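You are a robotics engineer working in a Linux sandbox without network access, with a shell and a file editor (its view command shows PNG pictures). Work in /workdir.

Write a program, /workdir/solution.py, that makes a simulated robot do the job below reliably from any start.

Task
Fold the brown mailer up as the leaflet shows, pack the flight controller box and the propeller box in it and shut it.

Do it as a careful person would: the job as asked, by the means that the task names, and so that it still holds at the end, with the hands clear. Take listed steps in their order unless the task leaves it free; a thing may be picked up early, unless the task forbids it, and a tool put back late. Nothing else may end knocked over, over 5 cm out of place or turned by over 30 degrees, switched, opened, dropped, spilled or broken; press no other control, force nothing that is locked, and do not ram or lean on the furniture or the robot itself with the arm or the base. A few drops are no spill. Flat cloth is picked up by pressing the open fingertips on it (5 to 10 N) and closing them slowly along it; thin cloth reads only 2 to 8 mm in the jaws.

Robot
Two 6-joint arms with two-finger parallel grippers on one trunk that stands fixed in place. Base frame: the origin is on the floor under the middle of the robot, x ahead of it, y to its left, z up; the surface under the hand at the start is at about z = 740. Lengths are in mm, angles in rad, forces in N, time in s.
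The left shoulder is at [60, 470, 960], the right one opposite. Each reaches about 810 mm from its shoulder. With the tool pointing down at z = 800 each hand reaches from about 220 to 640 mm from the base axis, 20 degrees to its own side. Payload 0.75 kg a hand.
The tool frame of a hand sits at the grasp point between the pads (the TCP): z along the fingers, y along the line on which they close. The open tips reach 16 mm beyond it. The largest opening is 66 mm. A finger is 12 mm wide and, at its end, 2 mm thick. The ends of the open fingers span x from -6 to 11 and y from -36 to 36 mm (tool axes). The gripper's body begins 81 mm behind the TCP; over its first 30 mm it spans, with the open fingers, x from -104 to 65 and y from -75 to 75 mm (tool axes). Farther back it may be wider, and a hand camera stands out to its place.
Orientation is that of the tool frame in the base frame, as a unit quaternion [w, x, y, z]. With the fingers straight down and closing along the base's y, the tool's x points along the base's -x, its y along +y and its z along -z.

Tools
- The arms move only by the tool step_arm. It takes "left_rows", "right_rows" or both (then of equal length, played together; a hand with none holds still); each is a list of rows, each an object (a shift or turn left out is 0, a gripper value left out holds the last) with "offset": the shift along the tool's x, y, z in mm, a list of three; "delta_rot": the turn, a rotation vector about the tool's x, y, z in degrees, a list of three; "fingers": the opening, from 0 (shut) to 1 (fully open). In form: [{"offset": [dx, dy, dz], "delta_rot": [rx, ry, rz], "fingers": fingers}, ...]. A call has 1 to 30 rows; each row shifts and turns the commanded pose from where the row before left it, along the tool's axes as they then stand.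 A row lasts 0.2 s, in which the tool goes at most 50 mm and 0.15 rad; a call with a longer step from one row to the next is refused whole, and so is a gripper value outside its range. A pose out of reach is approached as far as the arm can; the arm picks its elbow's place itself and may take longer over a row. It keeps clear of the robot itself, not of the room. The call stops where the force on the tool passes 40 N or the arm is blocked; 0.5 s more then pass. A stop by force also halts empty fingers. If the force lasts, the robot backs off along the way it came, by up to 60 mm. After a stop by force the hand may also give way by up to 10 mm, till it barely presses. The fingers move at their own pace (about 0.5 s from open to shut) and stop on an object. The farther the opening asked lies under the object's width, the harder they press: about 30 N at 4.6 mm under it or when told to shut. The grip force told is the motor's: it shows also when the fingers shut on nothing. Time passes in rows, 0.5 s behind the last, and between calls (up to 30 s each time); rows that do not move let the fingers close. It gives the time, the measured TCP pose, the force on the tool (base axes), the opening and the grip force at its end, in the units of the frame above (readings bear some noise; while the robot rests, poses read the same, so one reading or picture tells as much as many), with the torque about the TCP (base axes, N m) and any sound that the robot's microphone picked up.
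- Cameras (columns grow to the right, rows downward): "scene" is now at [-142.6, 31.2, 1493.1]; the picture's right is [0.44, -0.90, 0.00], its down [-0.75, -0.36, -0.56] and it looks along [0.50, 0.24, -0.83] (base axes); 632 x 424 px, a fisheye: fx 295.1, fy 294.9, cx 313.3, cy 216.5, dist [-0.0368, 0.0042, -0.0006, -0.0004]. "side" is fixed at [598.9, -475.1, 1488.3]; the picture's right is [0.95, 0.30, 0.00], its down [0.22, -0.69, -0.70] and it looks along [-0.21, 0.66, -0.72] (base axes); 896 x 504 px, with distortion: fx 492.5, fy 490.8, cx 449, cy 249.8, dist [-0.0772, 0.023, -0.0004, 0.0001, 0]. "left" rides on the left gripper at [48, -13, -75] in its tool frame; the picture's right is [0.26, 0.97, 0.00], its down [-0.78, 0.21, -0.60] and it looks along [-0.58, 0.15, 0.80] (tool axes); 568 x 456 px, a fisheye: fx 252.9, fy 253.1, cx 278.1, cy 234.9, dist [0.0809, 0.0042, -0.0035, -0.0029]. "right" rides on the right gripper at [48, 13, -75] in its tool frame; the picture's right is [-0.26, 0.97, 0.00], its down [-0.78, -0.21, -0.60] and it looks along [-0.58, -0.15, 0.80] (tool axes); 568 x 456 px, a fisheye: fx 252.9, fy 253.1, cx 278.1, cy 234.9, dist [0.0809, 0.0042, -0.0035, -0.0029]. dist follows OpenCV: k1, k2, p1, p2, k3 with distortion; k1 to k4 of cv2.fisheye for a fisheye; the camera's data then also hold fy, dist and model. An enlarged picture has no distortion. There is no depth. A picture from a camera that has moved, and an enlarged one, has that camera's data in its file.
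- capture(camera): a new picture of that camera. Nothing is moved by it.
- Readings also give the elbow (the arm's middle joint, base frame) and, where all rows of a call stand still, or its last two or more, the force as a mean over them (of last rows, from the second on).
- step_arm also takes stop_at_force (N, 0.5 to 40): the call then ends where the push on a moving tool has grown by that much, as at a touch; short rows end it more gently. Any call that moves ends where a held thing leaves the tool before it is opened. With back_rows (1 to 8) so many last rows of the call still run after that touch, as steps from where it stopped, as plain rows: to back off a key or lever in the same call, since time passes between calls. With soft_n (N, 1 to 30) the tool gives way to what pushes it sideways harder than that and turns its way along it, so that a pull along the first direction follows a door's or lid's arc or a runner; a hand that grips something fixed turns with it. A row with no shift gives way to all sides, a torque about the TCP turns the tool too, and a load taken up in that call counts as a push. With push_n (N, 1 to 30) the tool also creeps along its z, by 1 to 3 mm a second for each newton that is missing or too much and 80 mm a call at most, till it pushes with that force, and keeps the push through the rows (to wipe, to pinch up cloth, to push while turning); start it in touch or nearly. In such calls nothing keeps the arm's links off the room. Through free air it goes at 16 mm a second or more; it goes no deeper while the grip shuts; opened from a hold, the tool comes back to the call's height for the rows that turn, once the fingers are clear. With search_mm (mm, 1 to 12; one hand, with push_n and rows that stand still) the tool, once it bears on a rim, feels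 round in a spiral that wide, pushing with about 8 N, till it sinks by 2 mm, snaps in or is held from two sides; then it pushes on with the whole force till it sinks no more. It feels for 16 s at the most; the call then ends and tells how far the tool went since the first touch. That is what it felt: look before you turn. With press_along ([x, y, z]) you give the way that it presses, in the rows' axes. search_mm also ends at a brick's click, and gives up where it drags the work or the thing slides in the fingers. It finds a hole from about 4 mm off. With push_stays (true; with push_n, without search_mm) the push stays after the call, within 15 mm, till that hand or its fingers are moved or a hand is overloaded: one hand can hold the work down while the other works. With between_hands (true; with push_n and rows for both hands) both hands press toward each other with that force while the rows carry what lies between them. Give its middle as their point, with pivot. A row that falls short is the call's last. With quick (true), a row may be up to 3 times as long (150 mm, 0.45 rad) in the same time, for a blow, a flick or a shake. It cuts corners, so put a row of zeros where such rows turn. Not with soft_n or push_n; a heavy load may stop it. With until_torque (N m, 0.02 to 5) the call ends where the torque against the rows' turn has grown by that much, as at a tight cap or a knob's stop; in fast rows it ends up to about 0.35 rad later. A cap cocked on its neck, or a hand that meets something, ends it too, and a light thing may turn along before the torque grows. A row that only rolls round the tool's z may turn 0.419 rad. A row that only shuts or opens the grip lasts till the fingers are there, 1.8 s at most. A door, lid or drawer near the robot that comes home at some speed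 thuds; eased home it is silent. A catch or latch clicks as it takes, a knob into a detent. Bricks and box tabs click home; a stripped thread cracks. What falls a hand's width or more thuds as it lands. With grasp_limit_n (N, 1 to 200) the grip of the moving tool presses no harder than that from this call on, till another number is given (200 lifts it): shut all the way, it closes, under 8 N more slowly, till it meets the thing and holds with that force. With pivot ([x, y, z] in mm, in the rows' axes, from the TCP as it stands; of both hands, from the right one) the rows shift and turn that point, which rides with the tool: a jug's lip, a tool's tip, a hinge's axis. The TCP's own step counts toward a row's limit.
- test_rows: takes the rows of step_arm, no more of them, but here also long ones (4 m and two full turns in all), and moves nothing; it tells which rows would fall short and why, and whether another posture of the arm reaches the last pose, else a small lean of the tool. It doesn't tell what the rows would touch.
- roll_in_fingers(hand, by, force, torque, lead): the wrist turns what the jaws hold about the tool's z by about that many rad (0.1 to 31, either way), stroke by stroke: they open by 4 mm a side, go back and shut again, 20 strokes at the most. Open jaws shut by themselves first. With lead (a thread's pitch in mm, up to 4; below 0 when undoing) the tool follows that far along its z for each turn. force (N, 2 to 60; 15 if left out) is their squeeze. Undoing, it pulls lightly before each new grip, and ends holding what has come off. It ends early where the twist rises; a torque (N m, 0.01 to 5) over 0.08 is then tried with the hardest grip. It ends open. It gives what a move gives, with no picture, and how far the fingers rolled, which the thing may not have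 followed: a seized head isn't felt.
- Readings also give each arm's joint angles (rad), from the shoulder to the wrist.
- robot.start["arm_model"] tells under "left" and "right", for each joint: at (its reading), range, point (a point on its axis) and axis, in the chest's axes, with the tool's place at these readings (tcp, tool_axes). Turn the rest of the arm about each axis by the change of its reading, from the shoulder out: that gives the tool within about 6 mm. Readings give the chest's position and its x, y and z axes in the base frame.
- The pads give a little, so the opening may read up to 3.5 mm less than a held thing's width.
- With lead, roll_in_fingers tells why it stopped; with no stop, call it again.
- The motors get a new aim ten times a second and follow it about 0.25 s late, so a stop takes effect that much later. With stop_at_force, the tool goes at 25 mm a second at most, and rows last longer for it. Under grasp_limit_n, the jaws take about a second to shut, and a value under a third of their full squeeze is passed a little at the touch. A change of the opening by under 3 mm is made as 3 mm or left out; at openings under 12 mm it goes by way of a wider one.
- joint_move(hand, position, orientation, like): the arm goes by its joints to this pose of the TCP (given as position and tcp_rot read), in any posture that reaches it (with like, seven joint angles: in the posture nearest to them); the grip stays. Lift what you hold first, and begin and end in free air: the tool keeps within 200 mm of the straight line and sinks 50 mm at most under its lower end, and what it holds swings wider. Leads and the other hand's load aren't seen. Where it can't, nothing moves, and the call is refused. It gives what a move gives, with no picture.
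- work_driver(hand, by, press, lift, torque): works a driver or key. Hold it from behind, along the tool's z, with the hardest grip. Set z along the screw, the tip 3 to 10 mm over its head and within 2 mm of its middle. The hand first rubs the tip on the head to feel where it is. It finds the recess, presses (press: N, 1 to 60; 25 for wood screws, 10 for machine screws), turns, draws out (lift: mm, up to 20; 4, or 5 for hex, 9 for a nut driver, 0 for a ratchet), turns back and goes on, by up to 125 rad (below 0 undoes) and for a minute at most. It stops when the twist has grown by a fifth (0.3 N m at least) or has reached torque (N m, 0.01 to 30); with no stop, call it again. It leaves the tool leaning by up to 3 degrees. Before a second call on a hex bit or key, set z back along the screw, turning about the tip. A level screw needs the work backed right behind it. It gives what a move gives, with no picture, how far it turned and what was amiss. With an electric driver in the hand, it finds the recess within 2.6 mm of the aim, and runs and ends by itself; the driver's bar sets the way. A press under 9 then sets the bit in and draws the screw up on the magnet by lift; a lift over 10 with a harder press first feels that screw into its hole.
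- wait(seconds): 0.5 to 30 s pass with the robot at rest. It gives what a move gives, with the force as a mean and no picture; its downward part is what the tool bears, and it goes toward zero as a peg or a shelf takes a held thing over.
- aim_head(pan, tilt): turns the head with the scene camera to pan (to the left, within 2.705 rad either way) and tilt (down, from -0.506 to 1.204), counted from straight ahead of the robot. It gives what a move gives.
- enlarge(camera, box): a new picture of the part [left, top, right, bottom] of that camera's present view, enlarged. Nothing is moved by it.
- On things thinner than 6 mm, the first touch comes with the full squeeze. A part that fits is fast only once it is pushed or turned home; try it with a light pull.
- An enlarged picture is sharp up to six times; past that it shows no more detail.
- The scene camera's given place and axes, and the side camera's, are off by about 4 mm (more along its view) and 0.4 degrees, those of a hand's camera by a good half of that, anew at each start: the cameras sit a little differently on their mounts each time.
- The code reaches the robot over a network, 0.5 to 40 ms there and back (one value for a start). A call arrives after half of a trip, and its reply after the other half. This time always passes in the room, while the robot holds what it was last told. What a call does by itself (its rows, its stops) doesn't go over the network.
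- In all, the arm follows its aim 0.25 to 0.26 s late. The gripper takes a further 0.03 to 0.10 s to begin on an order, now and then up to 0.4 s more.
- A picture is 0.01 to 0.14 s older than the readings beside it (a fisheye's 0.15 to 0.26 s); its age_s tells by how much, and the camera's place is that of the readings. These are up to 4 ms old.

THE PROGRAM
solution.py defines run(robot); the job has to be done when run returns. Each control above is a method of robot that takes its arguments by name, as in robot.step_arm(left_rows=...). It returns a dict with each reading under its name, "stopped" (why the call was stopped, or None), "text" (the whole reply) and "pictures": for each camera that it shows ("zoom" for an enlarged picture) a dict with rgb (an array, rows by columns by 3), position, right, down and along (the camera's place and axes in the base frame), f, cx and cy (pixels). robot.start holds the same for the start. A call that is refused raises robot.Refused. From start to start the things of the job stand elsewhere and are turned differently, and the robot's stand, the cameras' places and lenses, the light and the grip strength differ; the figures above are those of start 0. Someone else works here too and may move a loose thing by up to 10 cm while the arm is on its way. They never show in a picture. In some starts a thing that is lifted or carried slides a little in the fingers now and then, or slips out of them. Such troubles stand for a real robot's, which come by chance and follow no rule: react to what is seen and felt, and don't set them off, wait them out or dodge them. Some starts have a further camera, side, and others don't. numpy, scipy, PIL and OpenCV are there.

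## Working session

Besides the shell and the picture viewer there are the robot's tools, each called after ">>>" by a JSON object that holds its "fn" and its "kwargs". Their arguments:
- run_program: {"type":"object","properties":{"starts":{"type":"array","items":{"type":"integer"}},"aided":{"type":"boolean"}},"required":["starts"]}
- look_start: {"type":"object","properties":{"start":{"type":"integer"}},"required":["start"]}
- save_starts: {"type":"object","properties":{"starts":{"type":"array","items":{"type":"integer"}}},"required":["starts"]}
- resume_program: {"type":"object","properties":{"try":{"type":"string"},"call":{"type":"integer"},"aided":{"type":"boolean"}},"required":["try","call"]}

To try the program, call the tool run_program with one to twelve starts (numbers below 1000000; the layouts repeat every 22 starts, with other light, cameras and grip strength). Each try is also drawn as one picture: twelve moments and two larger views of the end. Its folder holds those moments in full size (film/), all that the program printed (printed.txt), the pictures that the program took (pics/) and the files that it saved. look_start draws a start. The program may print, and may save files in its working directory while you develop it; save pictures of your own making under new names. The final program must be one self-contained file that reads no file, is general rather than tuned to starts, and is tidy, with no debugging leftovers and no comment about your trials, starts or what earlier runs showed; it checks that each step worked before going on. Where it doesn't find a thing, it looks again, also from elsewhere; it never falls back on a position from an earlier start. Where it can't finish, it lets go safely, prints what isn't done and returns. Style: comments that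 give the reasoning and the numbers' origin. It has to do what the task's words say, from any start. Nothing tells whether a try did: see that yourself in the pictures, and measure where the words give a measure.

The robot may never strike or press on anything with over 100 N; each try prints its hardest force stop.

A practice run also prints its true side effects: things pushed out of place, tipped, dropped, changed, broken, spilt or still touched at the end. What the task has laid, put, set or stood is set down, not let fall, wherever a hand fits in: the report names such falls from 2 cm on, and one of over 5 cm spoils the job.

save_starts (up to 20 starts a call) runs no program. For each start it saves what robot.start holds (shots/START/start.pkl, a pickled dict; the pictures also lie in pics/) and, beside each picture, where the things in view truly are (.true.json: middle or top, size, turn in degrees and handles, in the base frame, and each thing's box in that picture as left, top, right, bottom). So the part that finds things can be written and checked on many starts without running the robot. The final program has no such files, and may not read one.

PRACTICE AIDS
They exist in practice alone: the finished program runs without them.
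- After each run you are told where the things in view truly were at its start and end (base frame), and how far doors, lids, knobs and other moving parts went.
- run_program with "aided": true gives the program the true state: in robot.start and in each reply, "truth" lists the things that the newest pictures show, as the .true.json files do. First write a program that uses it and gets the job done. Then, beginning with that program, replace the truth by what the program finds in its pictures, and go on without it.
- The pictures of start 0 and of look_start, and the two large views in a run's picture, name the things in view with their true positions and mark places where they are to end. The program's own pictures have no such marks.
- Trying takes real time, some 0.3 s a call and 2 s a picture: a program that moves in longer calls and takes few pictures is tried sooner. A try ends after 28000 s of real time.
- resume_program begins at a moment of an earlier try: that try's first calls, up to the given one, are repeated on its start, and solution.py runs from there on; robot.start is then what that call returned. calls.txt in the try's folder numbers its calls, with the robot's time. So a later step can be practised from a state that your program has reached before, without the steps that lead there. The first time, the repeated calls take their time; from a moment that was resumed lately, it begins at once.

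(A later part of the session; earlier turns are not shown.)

```bash
cd /workdir; sed -n '/stage fold_lid_parts/,/call 420/p' runs/048_start7/log.txt | cut -c1-260; for s in 20 5; do echo == $s;  sed -n '/stage pack_both/,$p' runs/048_start$s/log.txt | cut -c1-230; done
```

```text
== stage fold_lid_parts call 378 t775 real 1097
-- shutting the lid 0
align [ 7.  -2.1  0. ] 4.41
[over] M[363.0, 78.0, 741.0] y-94.0 t0 back=90 lid=-15 flap=70 LT=78 LI=101 LW=96 RW=96  | l [ 33 72 164] e[0 0 0] F[-3 10 -2] g66 | r [235 -2 120] e[0 0 0] F[-1 3 -2] g0
[45] M[357.0, 79.0, 741.0] y-93.0 t0 front=90 back=91 lid=35 flap=126 LT=78 LI=101 LW=96 RW=96  | l [ 29 -12 120] e[-1 3 5] F[-2 3 4] g38 | r [235 -2 120] e[0 0 1] F[-2 1 -2] g0
[70] M[358.0, 78.0, 741.0] y-94.0 t0 front=90 back=91 lid=66 flap=128 LT=78 LI=101 LW=96 RW=96  | l [ 27 -29 82] e[-3 0 5] F[-0 -1 4] g36 | r [236 -2 120] e[1 0 1] F[-1 1 -1] g0
[opened] M[359.0, 78.0, 741.0] y-99.0 t0 front=89 back=91 lid=73 flap=102 LT=78 LW=96 RI=97 RW=96  | l [232  1 120] e[0 0 0] F[-1 -0 2] g49 | r [ 54 -15 89] e[-1 -2 -2] F[0 0 4] g0
look 0.67 [358.   84.5] -98.68 front=88 back=92 lid=54 flap=-24 LFE=94 LBE=90 LO=89 LT=67 LI=100 LW=97 RFE=92 RBE=94 RO=87 RT=63 RI=97 RW=86 
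      true M[359.0, 78.0] -99.0 LFE=90 LO=90 LT=78 LI=101 LW=96 RBE=90 RO=90 RT=82
-- shutting the lid 1
align [14.  -0.5  0. ] 8.68
  STOP call 401 stopped in row 1 (left hand): the force on the tool passed its limit at 44 N (the readings are from after the stop); the commanded pose is now the measured one
SNAG stopped in row 1 (left hand): the force on the tool passed its limit at 44 N (the readings are from after the stop); the commanded pose is now the measured one
look 0.68 [366.8  72.6] -100.16 front=88 back=92 lid=54 flap=-24 LFE=95 LBE=90 LO=89 LT=66 LI=100 LW=96 RFE=92 RBE=98 RO=87 RT=62 RI=98 RW=84 
      true M[368.0, 66.0] -100.0 RFE=90 RBE=90 RO=90 RT=83 RI=97
align [ 5.2 11.4  0. ] 10.16
  SHORT call 415 ["left hand out of reach, approached as far as the arm can: row 1 (row 1: the arm can't take that pose from this posture; short by 0.0 mm and 0.07 rad)"]
look 0.73 [366.  301.7] -89.42 front=86 back=91 lid=53 flap=-21 LFE=95 LBE=90 LO=89 LT=66 LI=100 LW=96 RFE=96 RBE=98 RO=89 RT=62 RI=99 RW=82 
      true M[368.0, 295.0] -90.0 LFE=90 LBE=90 LO=90 LT=79 LI=100 LW=96
align [   6.  -217.7    0. ] -0.58
  STOP call 420 stopped in row 6 (left hand): the force on the tool passed its limit at 55 N (the readings are from after the stop); the commanded pose is now the measured one
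== 20
== stage pack_both call 351 t732 real 1022
-- folding the flap and the right wing 0
align [7.  0.7 0. ] 4.85
hold [ 35.4 -10.1  20.9]
[pinched] M[365.0, 82.0, 741.0] y-95.0 t0 front=89 back=89 lid=-16  | l [ 36 -10 21] e[ 0 0 -0] F[-2 0 18] g0 | r [ 55 101 209] e[-0 3 -1] F[-0 1 0] g2
[135] M[365.0, 82.0, 741.0] y-95.0 t0 front=89 back=89 lid=-15 flap=133  | l [ 36 -10 20] e[ 0 -0 -1] F[-1 1 18] g0 | r [ 54 50 150] e[-1 0 0] F[ 5 -3 3] g2
[flap] M[365.0, 82.0, 741.0] y-95.0 t0 front=90 back=90 lid=-15  | l [ 36 -10 20] e[ 1 -0 -1] F[-0 -1 18] g0 | r [194 11 225] e[0 0 0] F[-2 2 -3] g36
look 0.66 [364.6  83.1] -94.55 front=87 back=92 lid=-19 flap=69 LFE=92 LBE=90 LO=89 LT=71 LI=101 LW=22 RFE=92 RBE=92 RO=89 RT=75 RI=105 
      true M[365.0, 82.0] -95.0 front=90 back=90 lid=-15 LFE=90 LBE=90 LO=90 LT=80 LI=100 RFE=90 RO=90 RT=81 RI=98
[w50] M[365.0, 82.0, 741.0] y-95.0 t0 front=90 back=91 RW=41  | l [ 37 -10 20] e[ 1 -0 -1] F[-1 -1 18] g0 | r [110 57 117] e[-1 3 1] F[-2 6 -3] g48
[w140] M[368.0, 84.0, 741.0] y-93.0 t0 front=90 back=91 flap=70 RW=37  | l [39 -8 21] e[ 3 2 -0] F[ 0 0 18] g0 | r [ 67 82 125] e[ 9 18 2] F[ 7 -2 3] g30
[w172] M[368.0, 84.0, 741.0] y-93.0 t0 front=90 back=91 lid=-4 flap=70 RW=37  | l [39 -8 21] e[ 3 2 -0] F[ 1 -0 18] g0 | r [ 53 77 123] e[ 4 11 1] F[ 4 -0 2] g0
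[wing] M[367.0, 84.0, 741.0] y-94.0 t0 front=90 back=91 lid=3 LW=21  | l [38 -9 21] e[ 2 1 -0] F[ 0 0 18] g0 | r [214 67 117] e[0 0 0] F[-3 4 -3] g50
look 0.77 [366.6  85.2] -93.39 front=88 back=92 flap=67 LFE=92 LBE=90 LO=89 LT=69 LI=101 LW=22 RFE=93 RBE=92 RO=89 RT=75 RI=108 RW=39 
      true M[367.0, 84.0] -94.0 LFE=90 LBE=90 LO=90 LT=80 LI=100 LW=21 RO=90 RT=81 RW=37
-- folding the flap and the right wing 1
align [ 5.4 -1.2  0. ] 3.39
hold [35.7 -9.2 21. ]
[w50] M[367.0, 84.0, 741.0] y-94.0 t0 front=90 back=91 RW=37  | l [36 -9 21] e[-0 -0 -0] F[-2 1 17] g0 | r [105 30 114] e[-6 -5 3] F[-3 5 -3] g48
[w140] M[367.0, 84.0, 741.0] y-94.0 t0 front=90 back=91 flap=70 RW=34  | l [36 -9 21] e[ 0 -0 -0] F[-2 0 17] g0 | r [ 58 48 125] e[-0 4 3] F[ 3 -1 1] g33
[w172] M[367.0, 84.0, 741.0] y-94.0 t0 front=90 back=91 lid=4 flap=70 RW=9  | l [36 -9 21] e[ 0 -0 -0] F[-2 0 18] g0 | r [ 50 51 125] e[0 6 4] F[ 3 -0 1] g2
[wing] M[367.0, 84.0, 741.0] y-94.0 t0 front=90 back=91 lid=3 LW=21 RW=23  | l [36 -9 21] e[ 0 -0 -0] F[-1 0 18] g0 | r [214 47 118] e[0 0 0] F[-3 3 -3] g52
look 0.72 [366.7  85.3] -93.4 front=88 back=91 flap=67 LFE=92 LBE=90 LO=90 LT=68 LI=101 LW=23 RFE=92 RBE=92 RO=89 RT=73 RI=108 RW=25 
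      true M[367.0, 84.0] -94.0 LFE=90 LBE=90 LO=90 LT=80 LI=100 LW=21 RO=90 RT=81 RW=23
-- folding the flap and the right wing 2
align [ 5.3 -1.3  0. ] 3.4
hold [35.4 -8.9 20.8]
[w50] M[367.0, 84.0, 741.0] y-94.0 t0 front=90 back=91 RW=61  | l [36 -9 21] e[ 0 0 -0] F[-2 0 18] g0 | r [107 33 113] e[-4 -3 2] F[-1 5 -3] g48
[w140] M[367.0, 84.0, 741.0] y-94.0 t0 front=90 back=90 lid=-4 flap=70 RW=128  | l [36 -9 21] e[ 0 -0 -0] F[-1 1 18] g0 | r [ 59 48 124] e[1 5 2] F[ 6 -4 2] g37
[w172] M[367.0, 84.0, 741.0] y-94.0 t0 front=90 back=90 lid=3 flap=70 RW=172  | l [36 -9 21] e[ 0 -0 -0] F[-2 1 18] g0 | r [ 51 53 124] e[2 8 2] F[ 4 -3 2] g7
[wing] M[367.0, 84.0, 741.0] y-94.0 t0 front=90 back=90 lid=-2 LW=21  | l [36 -9 21] e[ 1 -0 -0] F[-2 2 18] g0 | r [214 48 118] e[0 0 0] F[-2 3 -3] g50
look 0.79 [366.6  85.1] -93.3 front=88 back=90 flap=67 LFE=93 LBE=90 LO=90 LT=66 LI=101 LW=22 RFE=92 RBE=92 RO=89 RT=72 RI=110 RW=94 
      true M[367.0, 84.0] -94.0 LFE=90 LBE=90 LO=90 LT=80 LI=100 LW=21 RO=90 RT=81 RW=96
-- folding the flap and the left wing 0
align [ 5.4 -1.1  0. ] 3.3
hold [ 28.9 -10.   21. ]
[w50] M[368.0, 85.0, 741.0] y-94.0 t0 front=90 back=91 LW=55  | l [110 38 113] e[-1 -3 0] F[ 1 5 -2] g48 | r [ 29 -10 21] e[-0 -0 -0] F[-3 2 17] g0
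[w140] M[368.0, 85.0, 741.0] y-94.0 t0 front=90 back=90 lid=-4 flap=70 LW=131  | l [ 62 50 122] e[ 4 1 -0] F[ 2 -5 2] g30 | r [ 29 -10 21] e[-0 -0 -0] F[-3 1 18] g0
[w172] M[368.0, 85.0, 741.0] y-94.0 t0 front=90 back=90 flap=70 LW=172  | l [ 54 55 122] e[ 5 5 -1] F[ 3 -1 -0] g6 | r [ 29 -10 21] e[-0 -0 -0] F[-1 1 17] g0
[wing] M[368.0, 85.0, 741.0] y-94.0 t0 front=90 back=90 lid=-2 RW=96  | l [215 49 117] e[0 0 0] F[-1 -3 2] g50 | r [ 29 -11 21] e[ 0 -1 -0] F[-1 1 18] g0
look 0.76 [367.3  86.4] -93.32 front=88 back=90 flap=67 LFE=93 LBE=90 LO=90 LT=65 LI=101 LW=99 RFE=91 RBE=91 RO=89 RT=70 RI=112 RW=93 
      true M[368.0, 85.0] -94.0 LBE=90 LO=90 LT=80 LI=100 LW=97 RFE=90 RBE=90 RO=90 RT=81 RI=98 RW=96
== stage fold_lid_parts call 429 t897 real 1315
-- shutting the lid 0
align [ 4.7 -2.4  0. ] 3.32
[over] M[368.0, 85.0, 741.0] y-94.0 t0 back=90 flap=70 LW=97 RW=96  | l [ 32 47 165] e[0 0 0] F[-3 8 -2] g66 | r [236 -1 120] e[ 0 -0 0] F[-2 3 -2] g0
[45] M[365.0, 85.0, 741.0] y-93.0 t0 front=90 back=91 lid=37 flap=120 LW=95 RW=95  | l [ 28 -12 121] e[-2 3 6] F[-2 3 2] g38 | r [237 -1 121] e[ 1 -0 1] F[-2 2 -1] g0
[70] M[366.0, 84.0, 741.0] y-93.0 t0 front=90 back=91 lid=67 flap=122 LW=95 RW=95  | l [ 27 -29 81] e[-3 -0 4] F[-0 0 4] g36 | r [237 -1 121] e[ 1 -0 1] F[-1 2 -1] g0
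[opened] M[374.0, 81.0, 741.0] y-99.0 t0 front=89 back=91 lid=77 flap=100 LW=95 RW=95  | l [233  1 121] e[0 0 0] F[-0 0 0] g48 | r [ 54 -18 88] e[-1 -4 -3] F[0 2 2] g0
look 0.79 [372.9  82.1] -98.56 front=88 back=91 lid=97 flap=82 LFE=93 LBE=90 LO=90 LT=64 LI=101 LW=99 RFE=97 RBE=97 RO=90 RT=68 RI=111 RW=93 
      true M[374.0, 81.0] -99.0 LFE=90 LO=90 LT=80 LI=100 LW=95 RBE=90 RO=90 RT=81 RI=98
[end] M[374.0, 81.0, 741.0] y-99.0 t0  
== stage shut call 451 t960 real 1403
== 5
== stage pack_both call 427 t864 real 1241
-- folding the flap and the right wing 0
align [-1.4 -2.7  0. ] 4.33
hold [ 34.2 -11.5  21.7]
[pinched] M[373.0, 87.0, 741.0] y-94.0 t0 front=89 back=89 lid=-17  | l [ 35 -12 22] e[ 1 -1 -0] F[-2 2 16] g0 | r [ 57 104 209] e[2 3 0] F[ 7 -5 1] g2
[135] M[375.0, 88.0, 741.0] y-93.0 t0 front=89 back=89 lid=-15 flap=133  | l [ 36 -12 22] e[ 2 -0 -0] F[-0 2 16] g0 | r [ 56 54 150] e[1 2 1] F[ 4 -3 4] g2
[flap] M[375.0, 88.0, 741.0] y-93.0 t0 front=89 back=90 lid=-16  | l [ 36 -12 22] e[ 2 -1 -0] F[-1 1 18] g0 | r [194 14 227] e[0 0 0] F[-3 2 -2] g36
look 0.66 [374.7  88.4] -93.09 front=88 back=92 lid=-20 flap=68 LFE=92 LBE=90 LO=89 LT=72 LI=101 LW=23 RFE=93 RBE=92 RO=89 RT=71 RI=105 
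      true M[375.0, 88.0] -93.0 front=89 back=90 lid=-16 LFE=90 LBE=90 LO=90 LT=80 LI=99 RFE=90 RO=90 RT=82 RI=98
[w50] M[375.0, 88.0, 741.0] y-93.0 t0 front=90 back=91 RW=42  | l [ 34 -13 22] e[ 2 -1 -0] F[-0 1 16] g0 | r [111 57 117] e[-0 3 2] F[-1 7 -3] g48
[w140] M[375.0, 89.0, 741.0] y-93.0 t0 front=90 back=91 lid=5 flap=69 RW=20  | l [ 35 -13 22] e[ 2 -1 -0] F[ 0 -0 17] g0 | r [ 63 76 124] e[ 5 10 2] F[ 4 -4 2] g30
[w172] M[375.0, 89.0, 741.0] y-93.0 t0 front=90 back=91 lid=3 flap=69 RW=20  | l [ 35 -13 22] e[ 2 -1 -0] F[-0 -0 17] g0 | r [ 51 74 122] e[2 7 0] F[ 2 -4 2] g0
[wing] M[374.0, 88.0, 741.0] y-94.0 t0 front=90 back=91 lid=3 LW=22 RW=20  | l [ 34 -14 22] e[ 2 -2 -0] F[ 0 0 18] g0 | r [215 67 118] e[0 0 0] F[-2 4 -3] g50
look 0.78 [374.3  88.4] -93.51 front=88 back=92 flap=67 LFE=92 LBE=90 LO=89 LT=70 LI=101 LW=23 RFE=92 RBE=92 RO=89 RT=68 RI=106 RW=22 
      true M[374.0, 88.0] -94.0 LO=90 LT=80 LI=99 LW=22 RO=90 RT=82 RW=20
-- folding the flap and the right wing 1
align [-2.3 -4.4  0. ] 3.51
hold [35.3 -6.4 21.8]
[w50] M[374.0, 88.0, 741.0] y-94.0 t0 front=90 back=91 RW=57  | l [36 -7 22] e[ 0 -0 -0] F[-1 1 17] g0 | r [108 37 112] e[-3 1 1] F[-1 5 -2] g49
[w140] M[374.0, 88.0, 741.0] y-94.0 t0 front=90 back=90 lid=-3 flap=69 RW=136  | l [36 -7 21] e[ 1 -1 -0] F[-1 1 18] g0 | r [ 59 50 122] e[1 6 1] F[ 4 -3 0] g28
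[w172] M[374.0, 88.0, 741.0] y-94.0 t0 front=90 back=90 lid=2 flap=69 RW=172  | l [36 -7 21] e[ 1 -1 -0] F[-1 1 17] g0 | r [ 52 54 123] e[3 9 1] F[ 5 -2 1] g6
[wing] M[374.0, 88.0, 741.0] y-94.0 t0 front=90 back=90 LW=22  | l [36 -7 21] e[ 1 -1 -0] F[-0 1 18] g0 | r [215 47 119] e[0 0 0] F[-2 4 -3] g50
look 0.75 [373.9  88.5] -93.46 front=88 back=91 flap=66 LFE=93 LBE=90 LO=90 LT=69 LI=101 LW=23 RFE=92 RBE=92 RO=89 RT=67 RI=107 RW=94 
      true M[374.0, 88.0] -94.0 LO=90 LT=80 LI=99 LW=22 RO=90 RT=82 RW=97
-- folding the flap and the left wing 0
align [-1.9 -4.5  0. ] 3.46
hold [ 27.3 -11.8  20.8]
[w50] M[374.0, 88.0, 741.0] y-94.0 t0 front=90 back=91 LW=57  | l [108 36 112] e[-3 -2 -0] F[ 1 5 -2] g49 | r [ 27 -12 21] e[ 0 -0 -0] F[-2 2 18] g0
[w140] M[374.0, 88.0, 741.0] y-94.0 t0 front=90 back=90 lid=-4 flap=69 LW=132  | l [ 60 49 122] e[ 2 2 -0] F[ 3 -4 2] g30 | r [ 28 -12 21] e[ 0 -0 -0] F[-3 1 18] g0
[w172] M[374.0, 88.0, 741.0] y-94.0 t0 front=90 back=90 flap=69 LW=172  | l [ 51 54 122] e[ 2 6 -0] F[ 2 -3 1] g6 | r [ 28 -12 21] e[ 0 -0 -0] F[-2 2 18] g0
[wing] M[374.0, 88.0, 741.0] y-94.0 t0 front=90 back=90 lid=-2 RW=97  | l [214 47 116] e[0 0 0] F[-0 -3 0] g50 | r [ 27 -12 21] e[-0 -0 -0] F[-2 1 19] g0
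look 0.73 [374.3  88.7] -93.45 front=88 back=90 flap=66 LFE=93 LBE=90 LO=90 LT=68 LI=101 LW=99 RFE=92 RBE=91 RO=89 RT=66 RI=108 RW=94 
      true M[374.0, 88.0] -94.0 LT=80 LW=96 RFE=90 RBE=90 RO=90 RT=82 RI=98 RW=97
== stage fold_lid_parts call 489 t1000 real 1495
-- shutting the lid 0
align [-2.3 -4.7  0. ] 3.45
[over] M[374.0, 88.0, 741.0] y-94.0 t0 back=90 flap=69 LW=96 RW=97  | l [ 34 47 166] e[0 0 0] F[-2 9 -2] g66 | r [236 -3 121] e[0 0 0] F[-2 4 -2] g0
[45] M[372.0, 89.0, 742.0] y-93.0 t0 front=90 back=91 lid=38 flap=121 LW=95 RW=95  | l [ 29 -13 120] e[-1 2 5] F[-3 4 1] g38 | r [235 -3 122] e[0 0 1] F[-0 2 -1] g0
[70] M[373.0, 87.0, 741.0] y-92.0 t0 front=90 back=91 lid=67 flap=124 LW=95 RW=95  | l [ 26 -28 81] e[-4 1 4] F[-1 -1 3] g36 | r [235 -3 122] e[0 0 1] F[-3 2 -0] g0
[opened] M[377.0, 88.0, 741.0] y-97.0 t0 front=89 back=91 lid=76 flap=101 LW=95 RW=95  | l [235 -1 121] e[0 0 0] F[-1 -0 0] g48 | r [ 54 -17 90] e[-1 -3 -1] F[1 0 4] g0
look 0.67 [376.9  87.7] -96.88 front=88 back=92 lid=95 flap=83 LFE=94 LBE=90 LO=90 LT=67 LI=101 LW=99 RFE=92 RBE=97 RO=91 RT=66 RI=109 RW=93 
      true M[377.0, 88.0] -97.0 LFE=90 LO=90 LT=80 LI=99 LW=95 RO=90 RT=82
[end] M[377.0, 88.0, 741.0] y-97.0 t0  
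== stage shut call 511 t1064 real 1587
```

View /workdir/runs/048_start20/film.png

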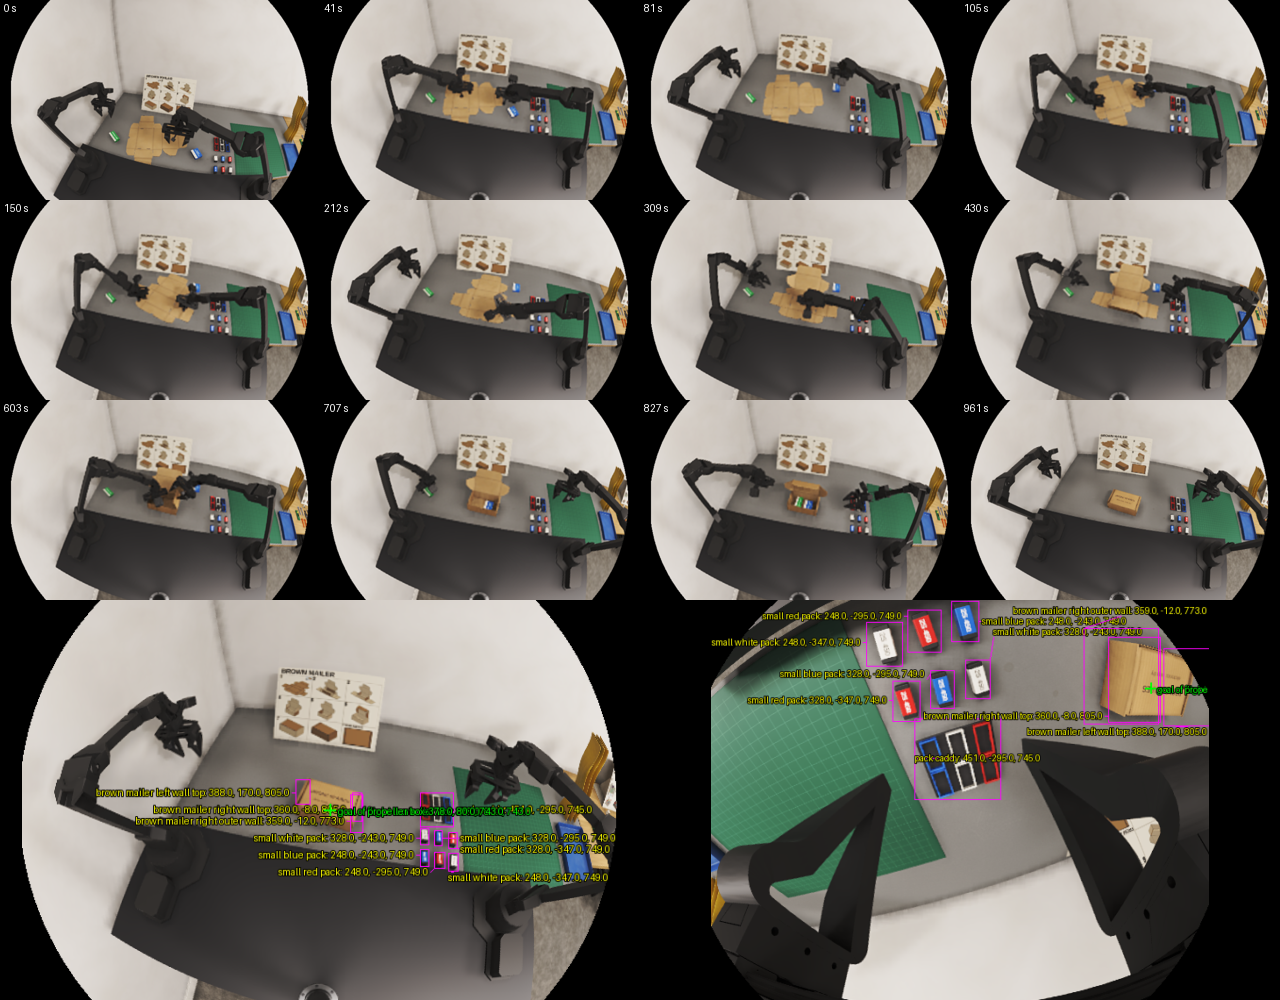

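```bash
cd /workdir; for s in 0 16; do echo == $s;  sed -n '/folding the left ears/,$p' runs/048_start$s/log.txt | cut -c1-230 | head -48; done
```

```text
== 0
-- folding the left ears in 0
align [-2.4  5.7  0. ] 4.79
hold [142.8  -2.4   2. ]
look 0.64 [372.2  75.6] -94.74 front=74 back=68 lid=-14 LFE=95 LBE=94 RFE=-22 
      true M[370.0, 77.0] -95.0 RFE=-21 RBE=-6
-- folding the right ears in 0
align [-0.2  8.4  0. ] 4.74
hold [141.2  -0.7   2.2]
  SHORT call 180 ["right hand out of reach, approached as far as the arm can: row 10 (row 10: the arm would meet the robot's body; short by 10.0 mm and 0.0 rad)"]
look 0.71 [370.9  77.5] -94.77 front=88 back=83 lid=-15 LFE=95 LBE=94 RFE=96 RBE=91 
      true M[368.0, 79.0] -95.0 LFE=94 LBE=92
== stage fold_ears call 192 t416 real 550
-- locking the left side wall 0
align [1.1 6.5 0. ] 4.77
hold [ 41.5 -12.5   3. ]
edge -0.28 [ 1.1 -2.5 -0. ]
look 0.71 [370.5  77.6] -94.8 front=86 back=82 lid=-15 LFE=95 LBE=94 LI=16 RFE=96 RBE=91 
      true M[368.0, 79.0] -95.0 front=90 back=81 lid=-13 LFE=94 LBE=92 LT=10 LI=5 RFE=95 RBE=94
[126] M[368.0, 79.0, 741.0] y-95.0 t0 front=90 back=81 lid=-13 LBE=92 LT=24 LI=13 RFE=95 RBE=94  | l [ 42 -2 126] e[-1 -3 -1] F[ 3 -4 1] g66 | r [ 41 -12  3] e[-0 0 0] F[-0 0 18] g0
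[190] M[368.0, 79.0, 741.0] y-95.0 t0 front=90 back=81 LFE=94 LBE=96 LI=21 RFE=95 RBE=94  | l [85 0 59] e[ 1 -0 -2] F[-1 2 3] g36 | r [ 41 -12  3] e[-0 0 -0] F[-0 0 20] g0
[232] M[368.0, 79.0, 741.0] y-95.0 t0 front=90 back=82 LFE=94 LT=76 LI=70 RFE=95 RBE=94  | l [79 5 24] e[ 4 4 -2] F[ 2 -3 4] g43 | r [ 41 -12  3] e[-0 0 0] F[ 0 -0 20] g0
  STOP call 215 stopped in row 7 (left hand): the held thing left the tool; the commanded pose is now the measured one
[265] M[368.0, 80.0, 741.0] y-95.0 t0 front=90 back=82 LT=69 LI=109 RFE=95 RBE=94  | l [92 4 32] e[3 4 2] F[-5 2 -3] g13 | r [ 41 -12  3] e[-0 -0 0] F[-5 2 11] g0
[down] M[367.0, 80.0, 741.0] y-94.0 t0 front=90 back=83 LT=72 LI=108 RFE=95 RBE=94  | l [92 2 17] e[2 2 1] F[-0 2 11] g10 | r [ 41 -13  3] e[-0 -1 0] F[-4 2 11] g0
[down] M[367.0, 79.0, 741.0] y-95.0 t0 front=89 back=82 LT=67 LI=113 RFE=95 RBE=94  | l [91 1 18] e[1 1 2] F[-0 3 16] g10 | r [ 42 -13  3] e[ 1 -1 0] F[-2 1 13] g0
[down] M[367.0, 78.0, 741.0] y-95.0 t0 front=89 back=82 LT=68 LI=112 RFE=95 RBE=94  | l [90 -0 17] e[ 0 -0 1] F[-3 4 13] g10 | r [ 43 -13  3] e[ 2 -1 0] F[-1 1 13] g0
SNAG the tabs did not click
[snag] M[366.0, 77.0, 741.0] y-95.0 t0 LBE=88 LO=51 LT=42 LI=68  | l [231  3 124] e[ 0 -1 -0] F[-2 3 -0] g18 | r [233  2 128] e[0 0 0] F[-4 4 -1] g0
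look 0.74 [368.2  75.3] -94.74 front=88 back=83 lid=-15 LFE=92 LBE=94 LO=49 LT=57 LI=54 RFE=96 RBE=91 
      true M[366.0, 77.0] -95.0 LT=42 LI=68
-- locking the left side wall 1
align [3.8 8.7 0. ] 4.74
hold [ 41.4 -14.2   3.2]
[190] M[367.0, 78.0, 741.0] y-95.0 t0 front=89 back=81 LO=84 LT=42 LI=68 RFE=95 RBE=94  | l [85 -1 66] e[ 1 -2 4] F[-0 0 2] g36 | r [ 42 -14  3] e[ 0 -0 0] F[-2 2 18] g0
  STOP call 253 stopped in row 11 (left hand): the held thing left the tool; the commanded pose is now the measured one
[232] M[367.0, 77.0, 741.0] y-95.0 t0 front=89 back=82 LFE=93 LO=87 LT=51 LI=91 RFE=95 RBE=94  | l [78 5 28] e[3 4 2] F[-3 3 -3] g43 | r [ 43 -15  4] e[ 1 -1 0] F[ 3 -3 13] g0
[265] M[367.0, 77.0, 741.0] y-95.0 t0 front=89 back=82 LT=63 LI=115 RFE=95 RBE=94  | l [93 6 33] e[4 5 3] F[-6 4 -4] g14 | r [ 43 -15  4] e[ 2 -1 0] F[ 1 0 14] g0
[down] M[367.0, 77.0, 741.0] y-95.0 t0 front=89 back=82 LT=67 LI=113 RFE=95 RBE=94  | l [91 3 19] e[1 3 3] F[ 0 3 13] g10 | r [ 43 -15  4] e[ 2 -1 0] F[ 1 -1 15] g0
[down] M[367.0, 76.0, 741.0] y-96.0 t0 front=89 back=82 LT=65 LI=115 RFE=95 RBE=94  | l [91 4 20] e[1 4 4] F[-2 4 15] g9 | r [ 44 -15  3] e[ 2 -0 0] F[ 1 -1 15] g0
[down] M[368.0, 76.0, 741.0] y-96.0 t0 front=89 back=82 LT=65 LI=115 RFE=95 RBE=94  | l [91 3 22] e[1 3 6] F[-2 3 20] g9 | r [ 44 -14  3] e[ 2 -0 0] F[ 1 -0 15] g0
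SNAG the tabs did not click
[snag] M[367.0, 76.0, 741.0] y-96.0 t0 LBE=88 LO=52 LT=42 LI=70  | l [232  3 124] e[ 0 -1 -0] F[-2 3 -1] g18 | r [232  1 127] e[0 0 0] F[-4 4 -1] g0
look 0.78 [369.4  74.3] -95.5 front=87 back=83 lid=-15 LFE=92 LBE=93 LO=49 LT=57 LI=55 RFE=95 RBE=91 
      true M[367.0, 76.0] -96.0 LT=42 LI=70
-- locking the left side wall 2
align [2.6 9.7 0. ] 5.5
hold [ 43.1 -11.5   3.4]
[190] M[367.0, 76.0, 741.0] y-96.0 t0 front=89 back=82 LBE=100 LO=80 LT=29 LI=86 RFE=95 RBE=94  | l [87 -3 57] e[ 3 -4 -4] F[-2 1 2] g38 | r [ 43 -11  3] e[ 0 0 -0] F[-0 0 19] g0
== 16
-- folding the left ears in 0
align [-10.4  -3.8   0. ] 5.0
hold [140.8  -2.4   2. ]
look 0.65 [382.4  86.4] -94.65 front=74 back=69 lid=-19 LFE=98 LBE=95 LW=17 RFE=-23 
      true M[382.0, 89.0] -94.0 LW=16 RFE=-22 RBE=-11
-- folding the right ears in 0
align [-10.4  -2.4   0. ] 4.65
hold [141.3  -3.8   2.4]
look 0.73 [380.9  90. ] -94.67 front=89 back=83 lid=-19 LFE=98 LBE=95 LW=16 RFE=91 RBE=92 
      true M[380.0, 92.0] -94.0 LFE=95 LBE=92 LW=16
== stage fold_ears call 237 t505 real 678
-- locking the left side wall 0
align [-8.9 -6.   0. ] 4.67
hold [ 42.3 -11.4   2. ]
edge -0.48 [ 1.6 -2.4  0.2]
look 0.71 [381.4  90.6] -95.0 front=87 back=82 lid=-19 LFE=95 LBE=94 LI=16 LW=17 RFE=89 RBE=87 
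      true M[381.0, 93.0] -95.0 front=90 back=81 lid=-17 LFE=95 LBE=92 LT=11 RFE=95 RBE=94
[126] M[381.0, 93.0, 741.0] y-95.0 t0 front=90 back=81 lid=-17 LBE=92 LT=26 LI=10 LW=16 RFE=95 RBE=94  | l [ 43 -2 125] e[-1 -3 -2] F[ 4 -4 1] g66 | r [ 44 -11  2] e[ 1 0 -0] F[-3 1 18] g0
[190] M[381.0, 93.0, 741.0] y-95.0 t0 front=90 back=82 LFE=95 LBE=94 LI=25 LW=16 RFE=95 RBE=94  | l [85 1 58] e[ 1 -0 -4] F[-1 0 3] g36 | r [ 44 -11  2] e[ 1 0 -0] F[-3 1 19] g0
[232] M[381.0, 93.0, 741.0] y-95.0 t0 front=90 back=82 LFE=95 LBE=92 LI=67 LW=16 RFE=95 RBE=94  | l [78 3 23] e[ 3 2 -3] F[ 2 -3 5] g42 | r [ 44 -11  2] e[ 1 0 -0] F[-2 -1 19] g0
  STOP call 260 stopped in row 7 (left hand): the held thing left the tool; the commanded pose is now the measured one
[265] M[381.0, 93.0, 741.0] y-95.0 t0 front=90 back=82 LT=70 LI=106 LW=16 RFE=95 RBE=94  | l [90 3 32] e[1 2 2] F[-4 0 -3] g14 | r [ 45 -11  2] e[2 0 0] F[-0 1 11] g0
[down] M[380.0, 93.0, 741.0] y-95.0 t0 front=90 back=83 LT=72 LI=108 LW=16 RFE=95 RBE=94  | l [91 1 17] e[1 1 1] F[ 0 3 11] g10 | r [ 45 -12  2] e[ 2 -1 -0] F[-0 -0 14] g0
[down] M[381.0, 92.0, 741.0] y-95.0 t0 front=89 back=83 LT=74 LI=106 LW=16 RFE=95 RBE=94  | l [90 1 18] e[-0 1 2] F[-2 5 11] g10 | r [ 46 -12  2] e[ 3 -1 0] F[ 0 -2 14] g0
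[down] M[381.0, 92.0, 741.0] y-95.0 t0 front=89 back=83 LT=73 LI=107 LW=16 RFE=95 RBE=94  | l [90 1 18] e[-0 1 2] F[-2 4 16] g9 | r [ 46 -12  2] e[ 3 -0 0] F[-0 -1 14] g0
SNAG the tabs did not click
[snag] M[380.0, 92.0, 741.0] y-95.0 t0 LBE=87 LO=52 LT=45 LI=66 LW=16  | l [234  2 124] e[ 0 -0 0] F[-2 3 -2] g19 | r [233  3 127] e[0 0 0] F[-4 3 -1] g0
look 0.7 [380.8  89.4] -95.43 front=88 back=83 lid=-19 LFE=94 LBE=94 LO=50 LT=56 LI=54 LW=17 RFE=90 RBE=91 
      true M[380.0, 92.0] -95.0 LT=45 LI=66
-- locking the left side wall 1
align [-8.8 -5.4  0. ] 5.43
hold [ 43.6 -11.9   2.1]
[190] M[381.0, 92.0, 741.0] y-95.0 t0 front=89 back=82 LBE=97 LO=81 LT=38 LI=78 LW=16 RFE=95 RBE=94  | l [85 -2 57] e[ 2 -2 -5] F[-2 2 1] g37 | r [ 44 -12  2] e[ 0 -0 0] F[-7 2 13] g0
[232] M[381.0, 91.0, 741.0] y-96.0 t0 front=89 back=86 LFE=115 LBE=112 LT=24 LW=16 RFE=95 RBE=94  | l [71 9 46] e[-4 9 20] F[ 12 -17 33] g45 | r [ 45 -11  2] e[ 1 1 -0] F[-5 2 13] g0
[265] M[381.0, 91.0, 741.0] y-96.0 t0 front=89 back=84 LT=68 LI=112 LW=16 RFE=95 RBE=94  | l [93 1 24] e[ 4 1 -6] F[-8 4 -7] g16 | r [ 45 -12  2] e[1 0 0] F[-6 3 14] g0
[down] M[380.0, 93.0, 741.0] y-95.0 t0 front=89 back=84 LT=74 LI=106 LW=16 RFE=95 RBE=94  | l [91 -3 11] e[ 1 -3 -5] F[-1 3 12] g10 | r [ 45 -13  2] e[ 1 -1 0] F[-5 1 13] g0
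[down] M[380.0, 91.0, 741.0] y-96.0 t0 front=89 back=83 LT=76 LI=104 LW=16 RFE=95 RBE=94  | l [90 -2 9] e[ 0 -2 -7] F[-3 4 13] g10 | r [ 46 -13  2] e[ 2 -1 -0] F[-5 0 14] g0
[down] M[381.0, 91.0, 741.0] y-96.0 t0 front=89 back=83 LT=76 LI=104 LW=16 RFE=95 RBE=94  | l [90 -2 11] e[ 0 -2 -5] F[-4 4 16] g9 | r [ 46 -12  2] e[ 2 -1 -0] F[-3 0 15] g0
SNAG the tabs did not click
[snag] M[380.0, 90.0, 741.0] y-96.0 t0 LT=75 LI=104 LW=16  | l [234 -2 117] e[-0 -1 -0] F[-1 3 -1] g18 | r [235 -1 120] e[0 0 0] F[-3 2 -1] g0
look 0.67 [380.7  87.7] -96.26 front=87 back=85 lid=-20 LFE=93 LBE=94 LO=89 LT=25 LI=-7 LW=15 RFE=90 RBE=91 
      true M[380.0, 90.0] -96.0 LT=75 LW=16
-- locking the left side wall 2
align [-8.7 -3.7  0. ] 6.26
hold [ 43.  -12.4   2.1]
[190] M[380.0, 90.0, 741.0] y-96.0 t0 front=89 back=83 LT=75 LI=104 LW=16 RFE=95 RBE=94  | l [90 -2 53] e[ 6 -3 -8] F[-2 4 -2] g36 | r [ 43 -12  2] e[ 0 -0 -0] F[-4 2 17] g0
[232] M[380.0, 90.0, 741.0] y-96.0 t0 front=89 back=83 LT=75 LI=104 LW=16 RFE=95 RBE=94  | l [82 2 22] e[ 7 1 -4] F[ 2 -2 1] g42 | r [ 43 -12  2] e[0 0 0] F[-4 1 18] g0
[265] M[380.0, 90.0, 741.0] y-96.0 t0 front=89 back=83 LT=74 LI=106 LW=16 RFE=95 RBE=94  | l [94 2 24] e[ 5 1 -6] F[-7 4 -6] g16 | r [ 43 -12  2] e[0 0 0] F[-4 1 17] g0
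```

```bash
cd /workdir; echo == 13; sed -n '/stage front/,$p' runs/048_start13/log.txt | cut -c1-230; echo == 1; sed -n '/stage make_room/,$p' runs/048_start1/log.txt | cut -c1-200 | head -30
```

```text
== 13
== stage front call 147 t291 real 412
== stage raise_walls call 147 t291 real 412
-- folding the left ears in 0
align [-1.7  4.5  0. ] 6.1
hold [142.9   0.    2.2]
look 0.65 [371.5  76.3] -95.66 front=73 back=71 lid=-21 LFE=95 LBE=96 LW=17 RFE=-21 
      true M[370.0, 73.0] -96.0 LW=17 RFE=-20 RBE=-15
-- folding the right ears in 0
align [0.5 7.7 0. ] 5.66
hold [141.2  -2.    3.2]
  SHORT call 172 ["right hand out of reach, approached as far as the arm can: row 8 (row 8: the arm would meet the robot's body; short by 8.0 mm and 0.0 rad)"]
  SHORT call 173 ["right hand out of reach, approached as far as the arm can: row 1 (row 1: the arm would meet the robot's body; short by 10.0 mm and 0.0 rad)"]
  SHORT call 175 ['right hand out of reach, approached as far as the arm can: row 6 (row 6: joint 4 at its end (1 is at the shoulder); short by 8.0 mm and 0.035 rad)']
look 0.7 [369.1  81.2] -95.5 front=88 back=85 lid=-21 LFE=95 LBE=96 LW=18 RFE=-21 RBE=91 
      true M[368.0, 77.0] -95.0 LW=17 RFE=-20
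-- folding the right ears in 1
align [2.9 2.8 0. ] 5.5
hold [140.4  -2.1   3.1]
  SHORT call 189 ["right hand out of reach, approached as far as the arm can: row 10 (row 10: the arm would meet the robot's body; short by 5.0 mm and 0.0 rad)"]
  SHORT call 190 ["right hand out of reach, approached as far as the arm can: row 1 (row 1: the arm would meet the robot's body; short by 9.0 mm and 0.0 rad)"]
  SHORT call 192 ['right hand out of reach, approached as far as the arm can: row 5 (row 5: joint 4 at its end (1 is at the shoulder); short by 4.0 mm and 0.035 rad)']
look 0.74 [369.   83.7] -95.5 front=88 back=85 lid=-20 LFE=95 LBE=96 LW=18 RFE=-21 RBE=91 
      true M[368.0, 80.0] -95.0 LBE=94 LW=17 RFE=-20
-- folding the right ears in 2
align [3.  0.3 0. ] 5.5
hold [141.9  -2.2   3.1]
  SHORT call 206 ["right hand out of reach, approached as far as the arm can: row 10 (row 10: the arm would meet the robot's body; short by 13.0 mm and 0.0 rad)"]
  SHORT call 207 ["right hand out of reach, approached as far as the arm can: row 1 (row 1: the arm would meet the robot's body; short by 10.0 mm and 0.0 rad)"]
  SHORT call 209 ['right hand out of reach, approached as far as the arm can: row 6 (row 6: joint 4 at its end (1 is at the shoulder); short by 9.0 mm and 0.052 rad)']
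look 0.75 [368.1  85. ] -95.03 front=88 back=85 lid=-20 LFE=95 LBE=96 LW=17 RFE=-21 RBE=91 
      true M[367.0, 81.0] -95.0 LBE=94 LW=17 RFE=-20
Traceback (most recent call last):
  File "solution.py", line 1646, in do
    (getattr(s.F,f) if isinstance(f,str) else f)();s.stage(f if isinstance(f,str) else f.__name__)
    ~~~~~~~~~~~~~~~~~~~~~~~~~~~~~~~~~~~~~~~~~~~~^^
  File "solution.py", line 1143, in fold_ears
    self.persist(f"folding the {arm.name} ears in", lambda attempt: self.fold_ears_on(arm),
    ~~~~~~~~~~~~^^^^^^^^^^^^^^^^^^^^^^^^^^^^^^^^^^^^^^^^^^^^^^^^^^^^^^^^^^^^^^^^^^^^^^^^^^^
  File "solution.py", line 881, in persist
    raise Trouble(f"{what} did not work in {tries} tries")
<run_path>.Trouble: folding the right ears in did not work in 3 tries

[ERR] M[367.0, 81.0, 742.0] y-95.0 t0 LBE=94 LW=17 RFE=-20  | l [233  4 119] e[0 0 0] F[-0 -0 -3] g0 | r [236 -1 121] e[ 0 -0 0] F[-3 2 -2] g0
== 1
== stage make_room call 169 t286 real 367
-- raising the back wall 0
align [-9.8  7.5  0. ] -1.49
hold [ 73.8 145.5   3.2]
edge 0.51 [-24.1  -8.1   3.3]
look 0.77 [356.1  76.3] -88.56  
      true M[352.0, 79.0] -88.0 
edge 0.7 [-1.6 -3.8 -0.2]
look 0.79 [357.   77.1] -89.28 LW=9 
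      true M[352.0, 79.0] -89.0 LW=9
edge 0.39 [-2.1  0.2  0.2]
look 0.8 [357.7  78.2] -89.83 LW=18 
      true M[353.0, 80.0] -90.0 LW=18
  SHORT call 197 ["right hand out of reach, approached as far as the arm can: row 1 (row 1: the arm would meet the robot's body; short by 27.0 mm and 0.035 rad)"]
hold [ 19.7 -22.2  15.2]
SNAG the holding hand did not come down on the card
[snag] M[352.0, 80.0, 742.0] y-90.0 t0 LW=18  | l [157 173 45] e[ 1 -1 0] F[-2 5 -1] g50 | r [ 20 -22 15] e[-0 -2 11] F[-6 3 -3] g0
look 0.79 [357.9  77.6] -90.15 LW=17 
      true M[352.0, 80.0] -90.0 
-- raising the back wall 1
align [-11.4   6.4   0. ] 0.15
hold [ 71.4 145.7   3.3]
edge 0.62 [-3.4 -2.7 -0.1]
look 0.79 [360.3  81.5] -90.58 LW=26 
      true M[355.0, 84.0] -90.0 LW=26
  SHORT call 220 ["right hand out of reach, approached as far as the arm can: row 1 (row 1: the arm would meet the robot's body; short by 24.0 mm and 0.035 rad)"]
hold [ 15.3 -22.1  16.7]
SNAG the holding hand did not come down on the card
[snag] M[354.0, 83.0, 742.0] y-91.0 t0 LW=26  | l [154 174 45] e[ 0 -1 1] F[-3 6 -2] g50 | r [ 15 -22 17] e[-5 -2 13] F[-6 2 -2] g0
look 0.78 [358.9  80.6] -90.89 LW=26 
```

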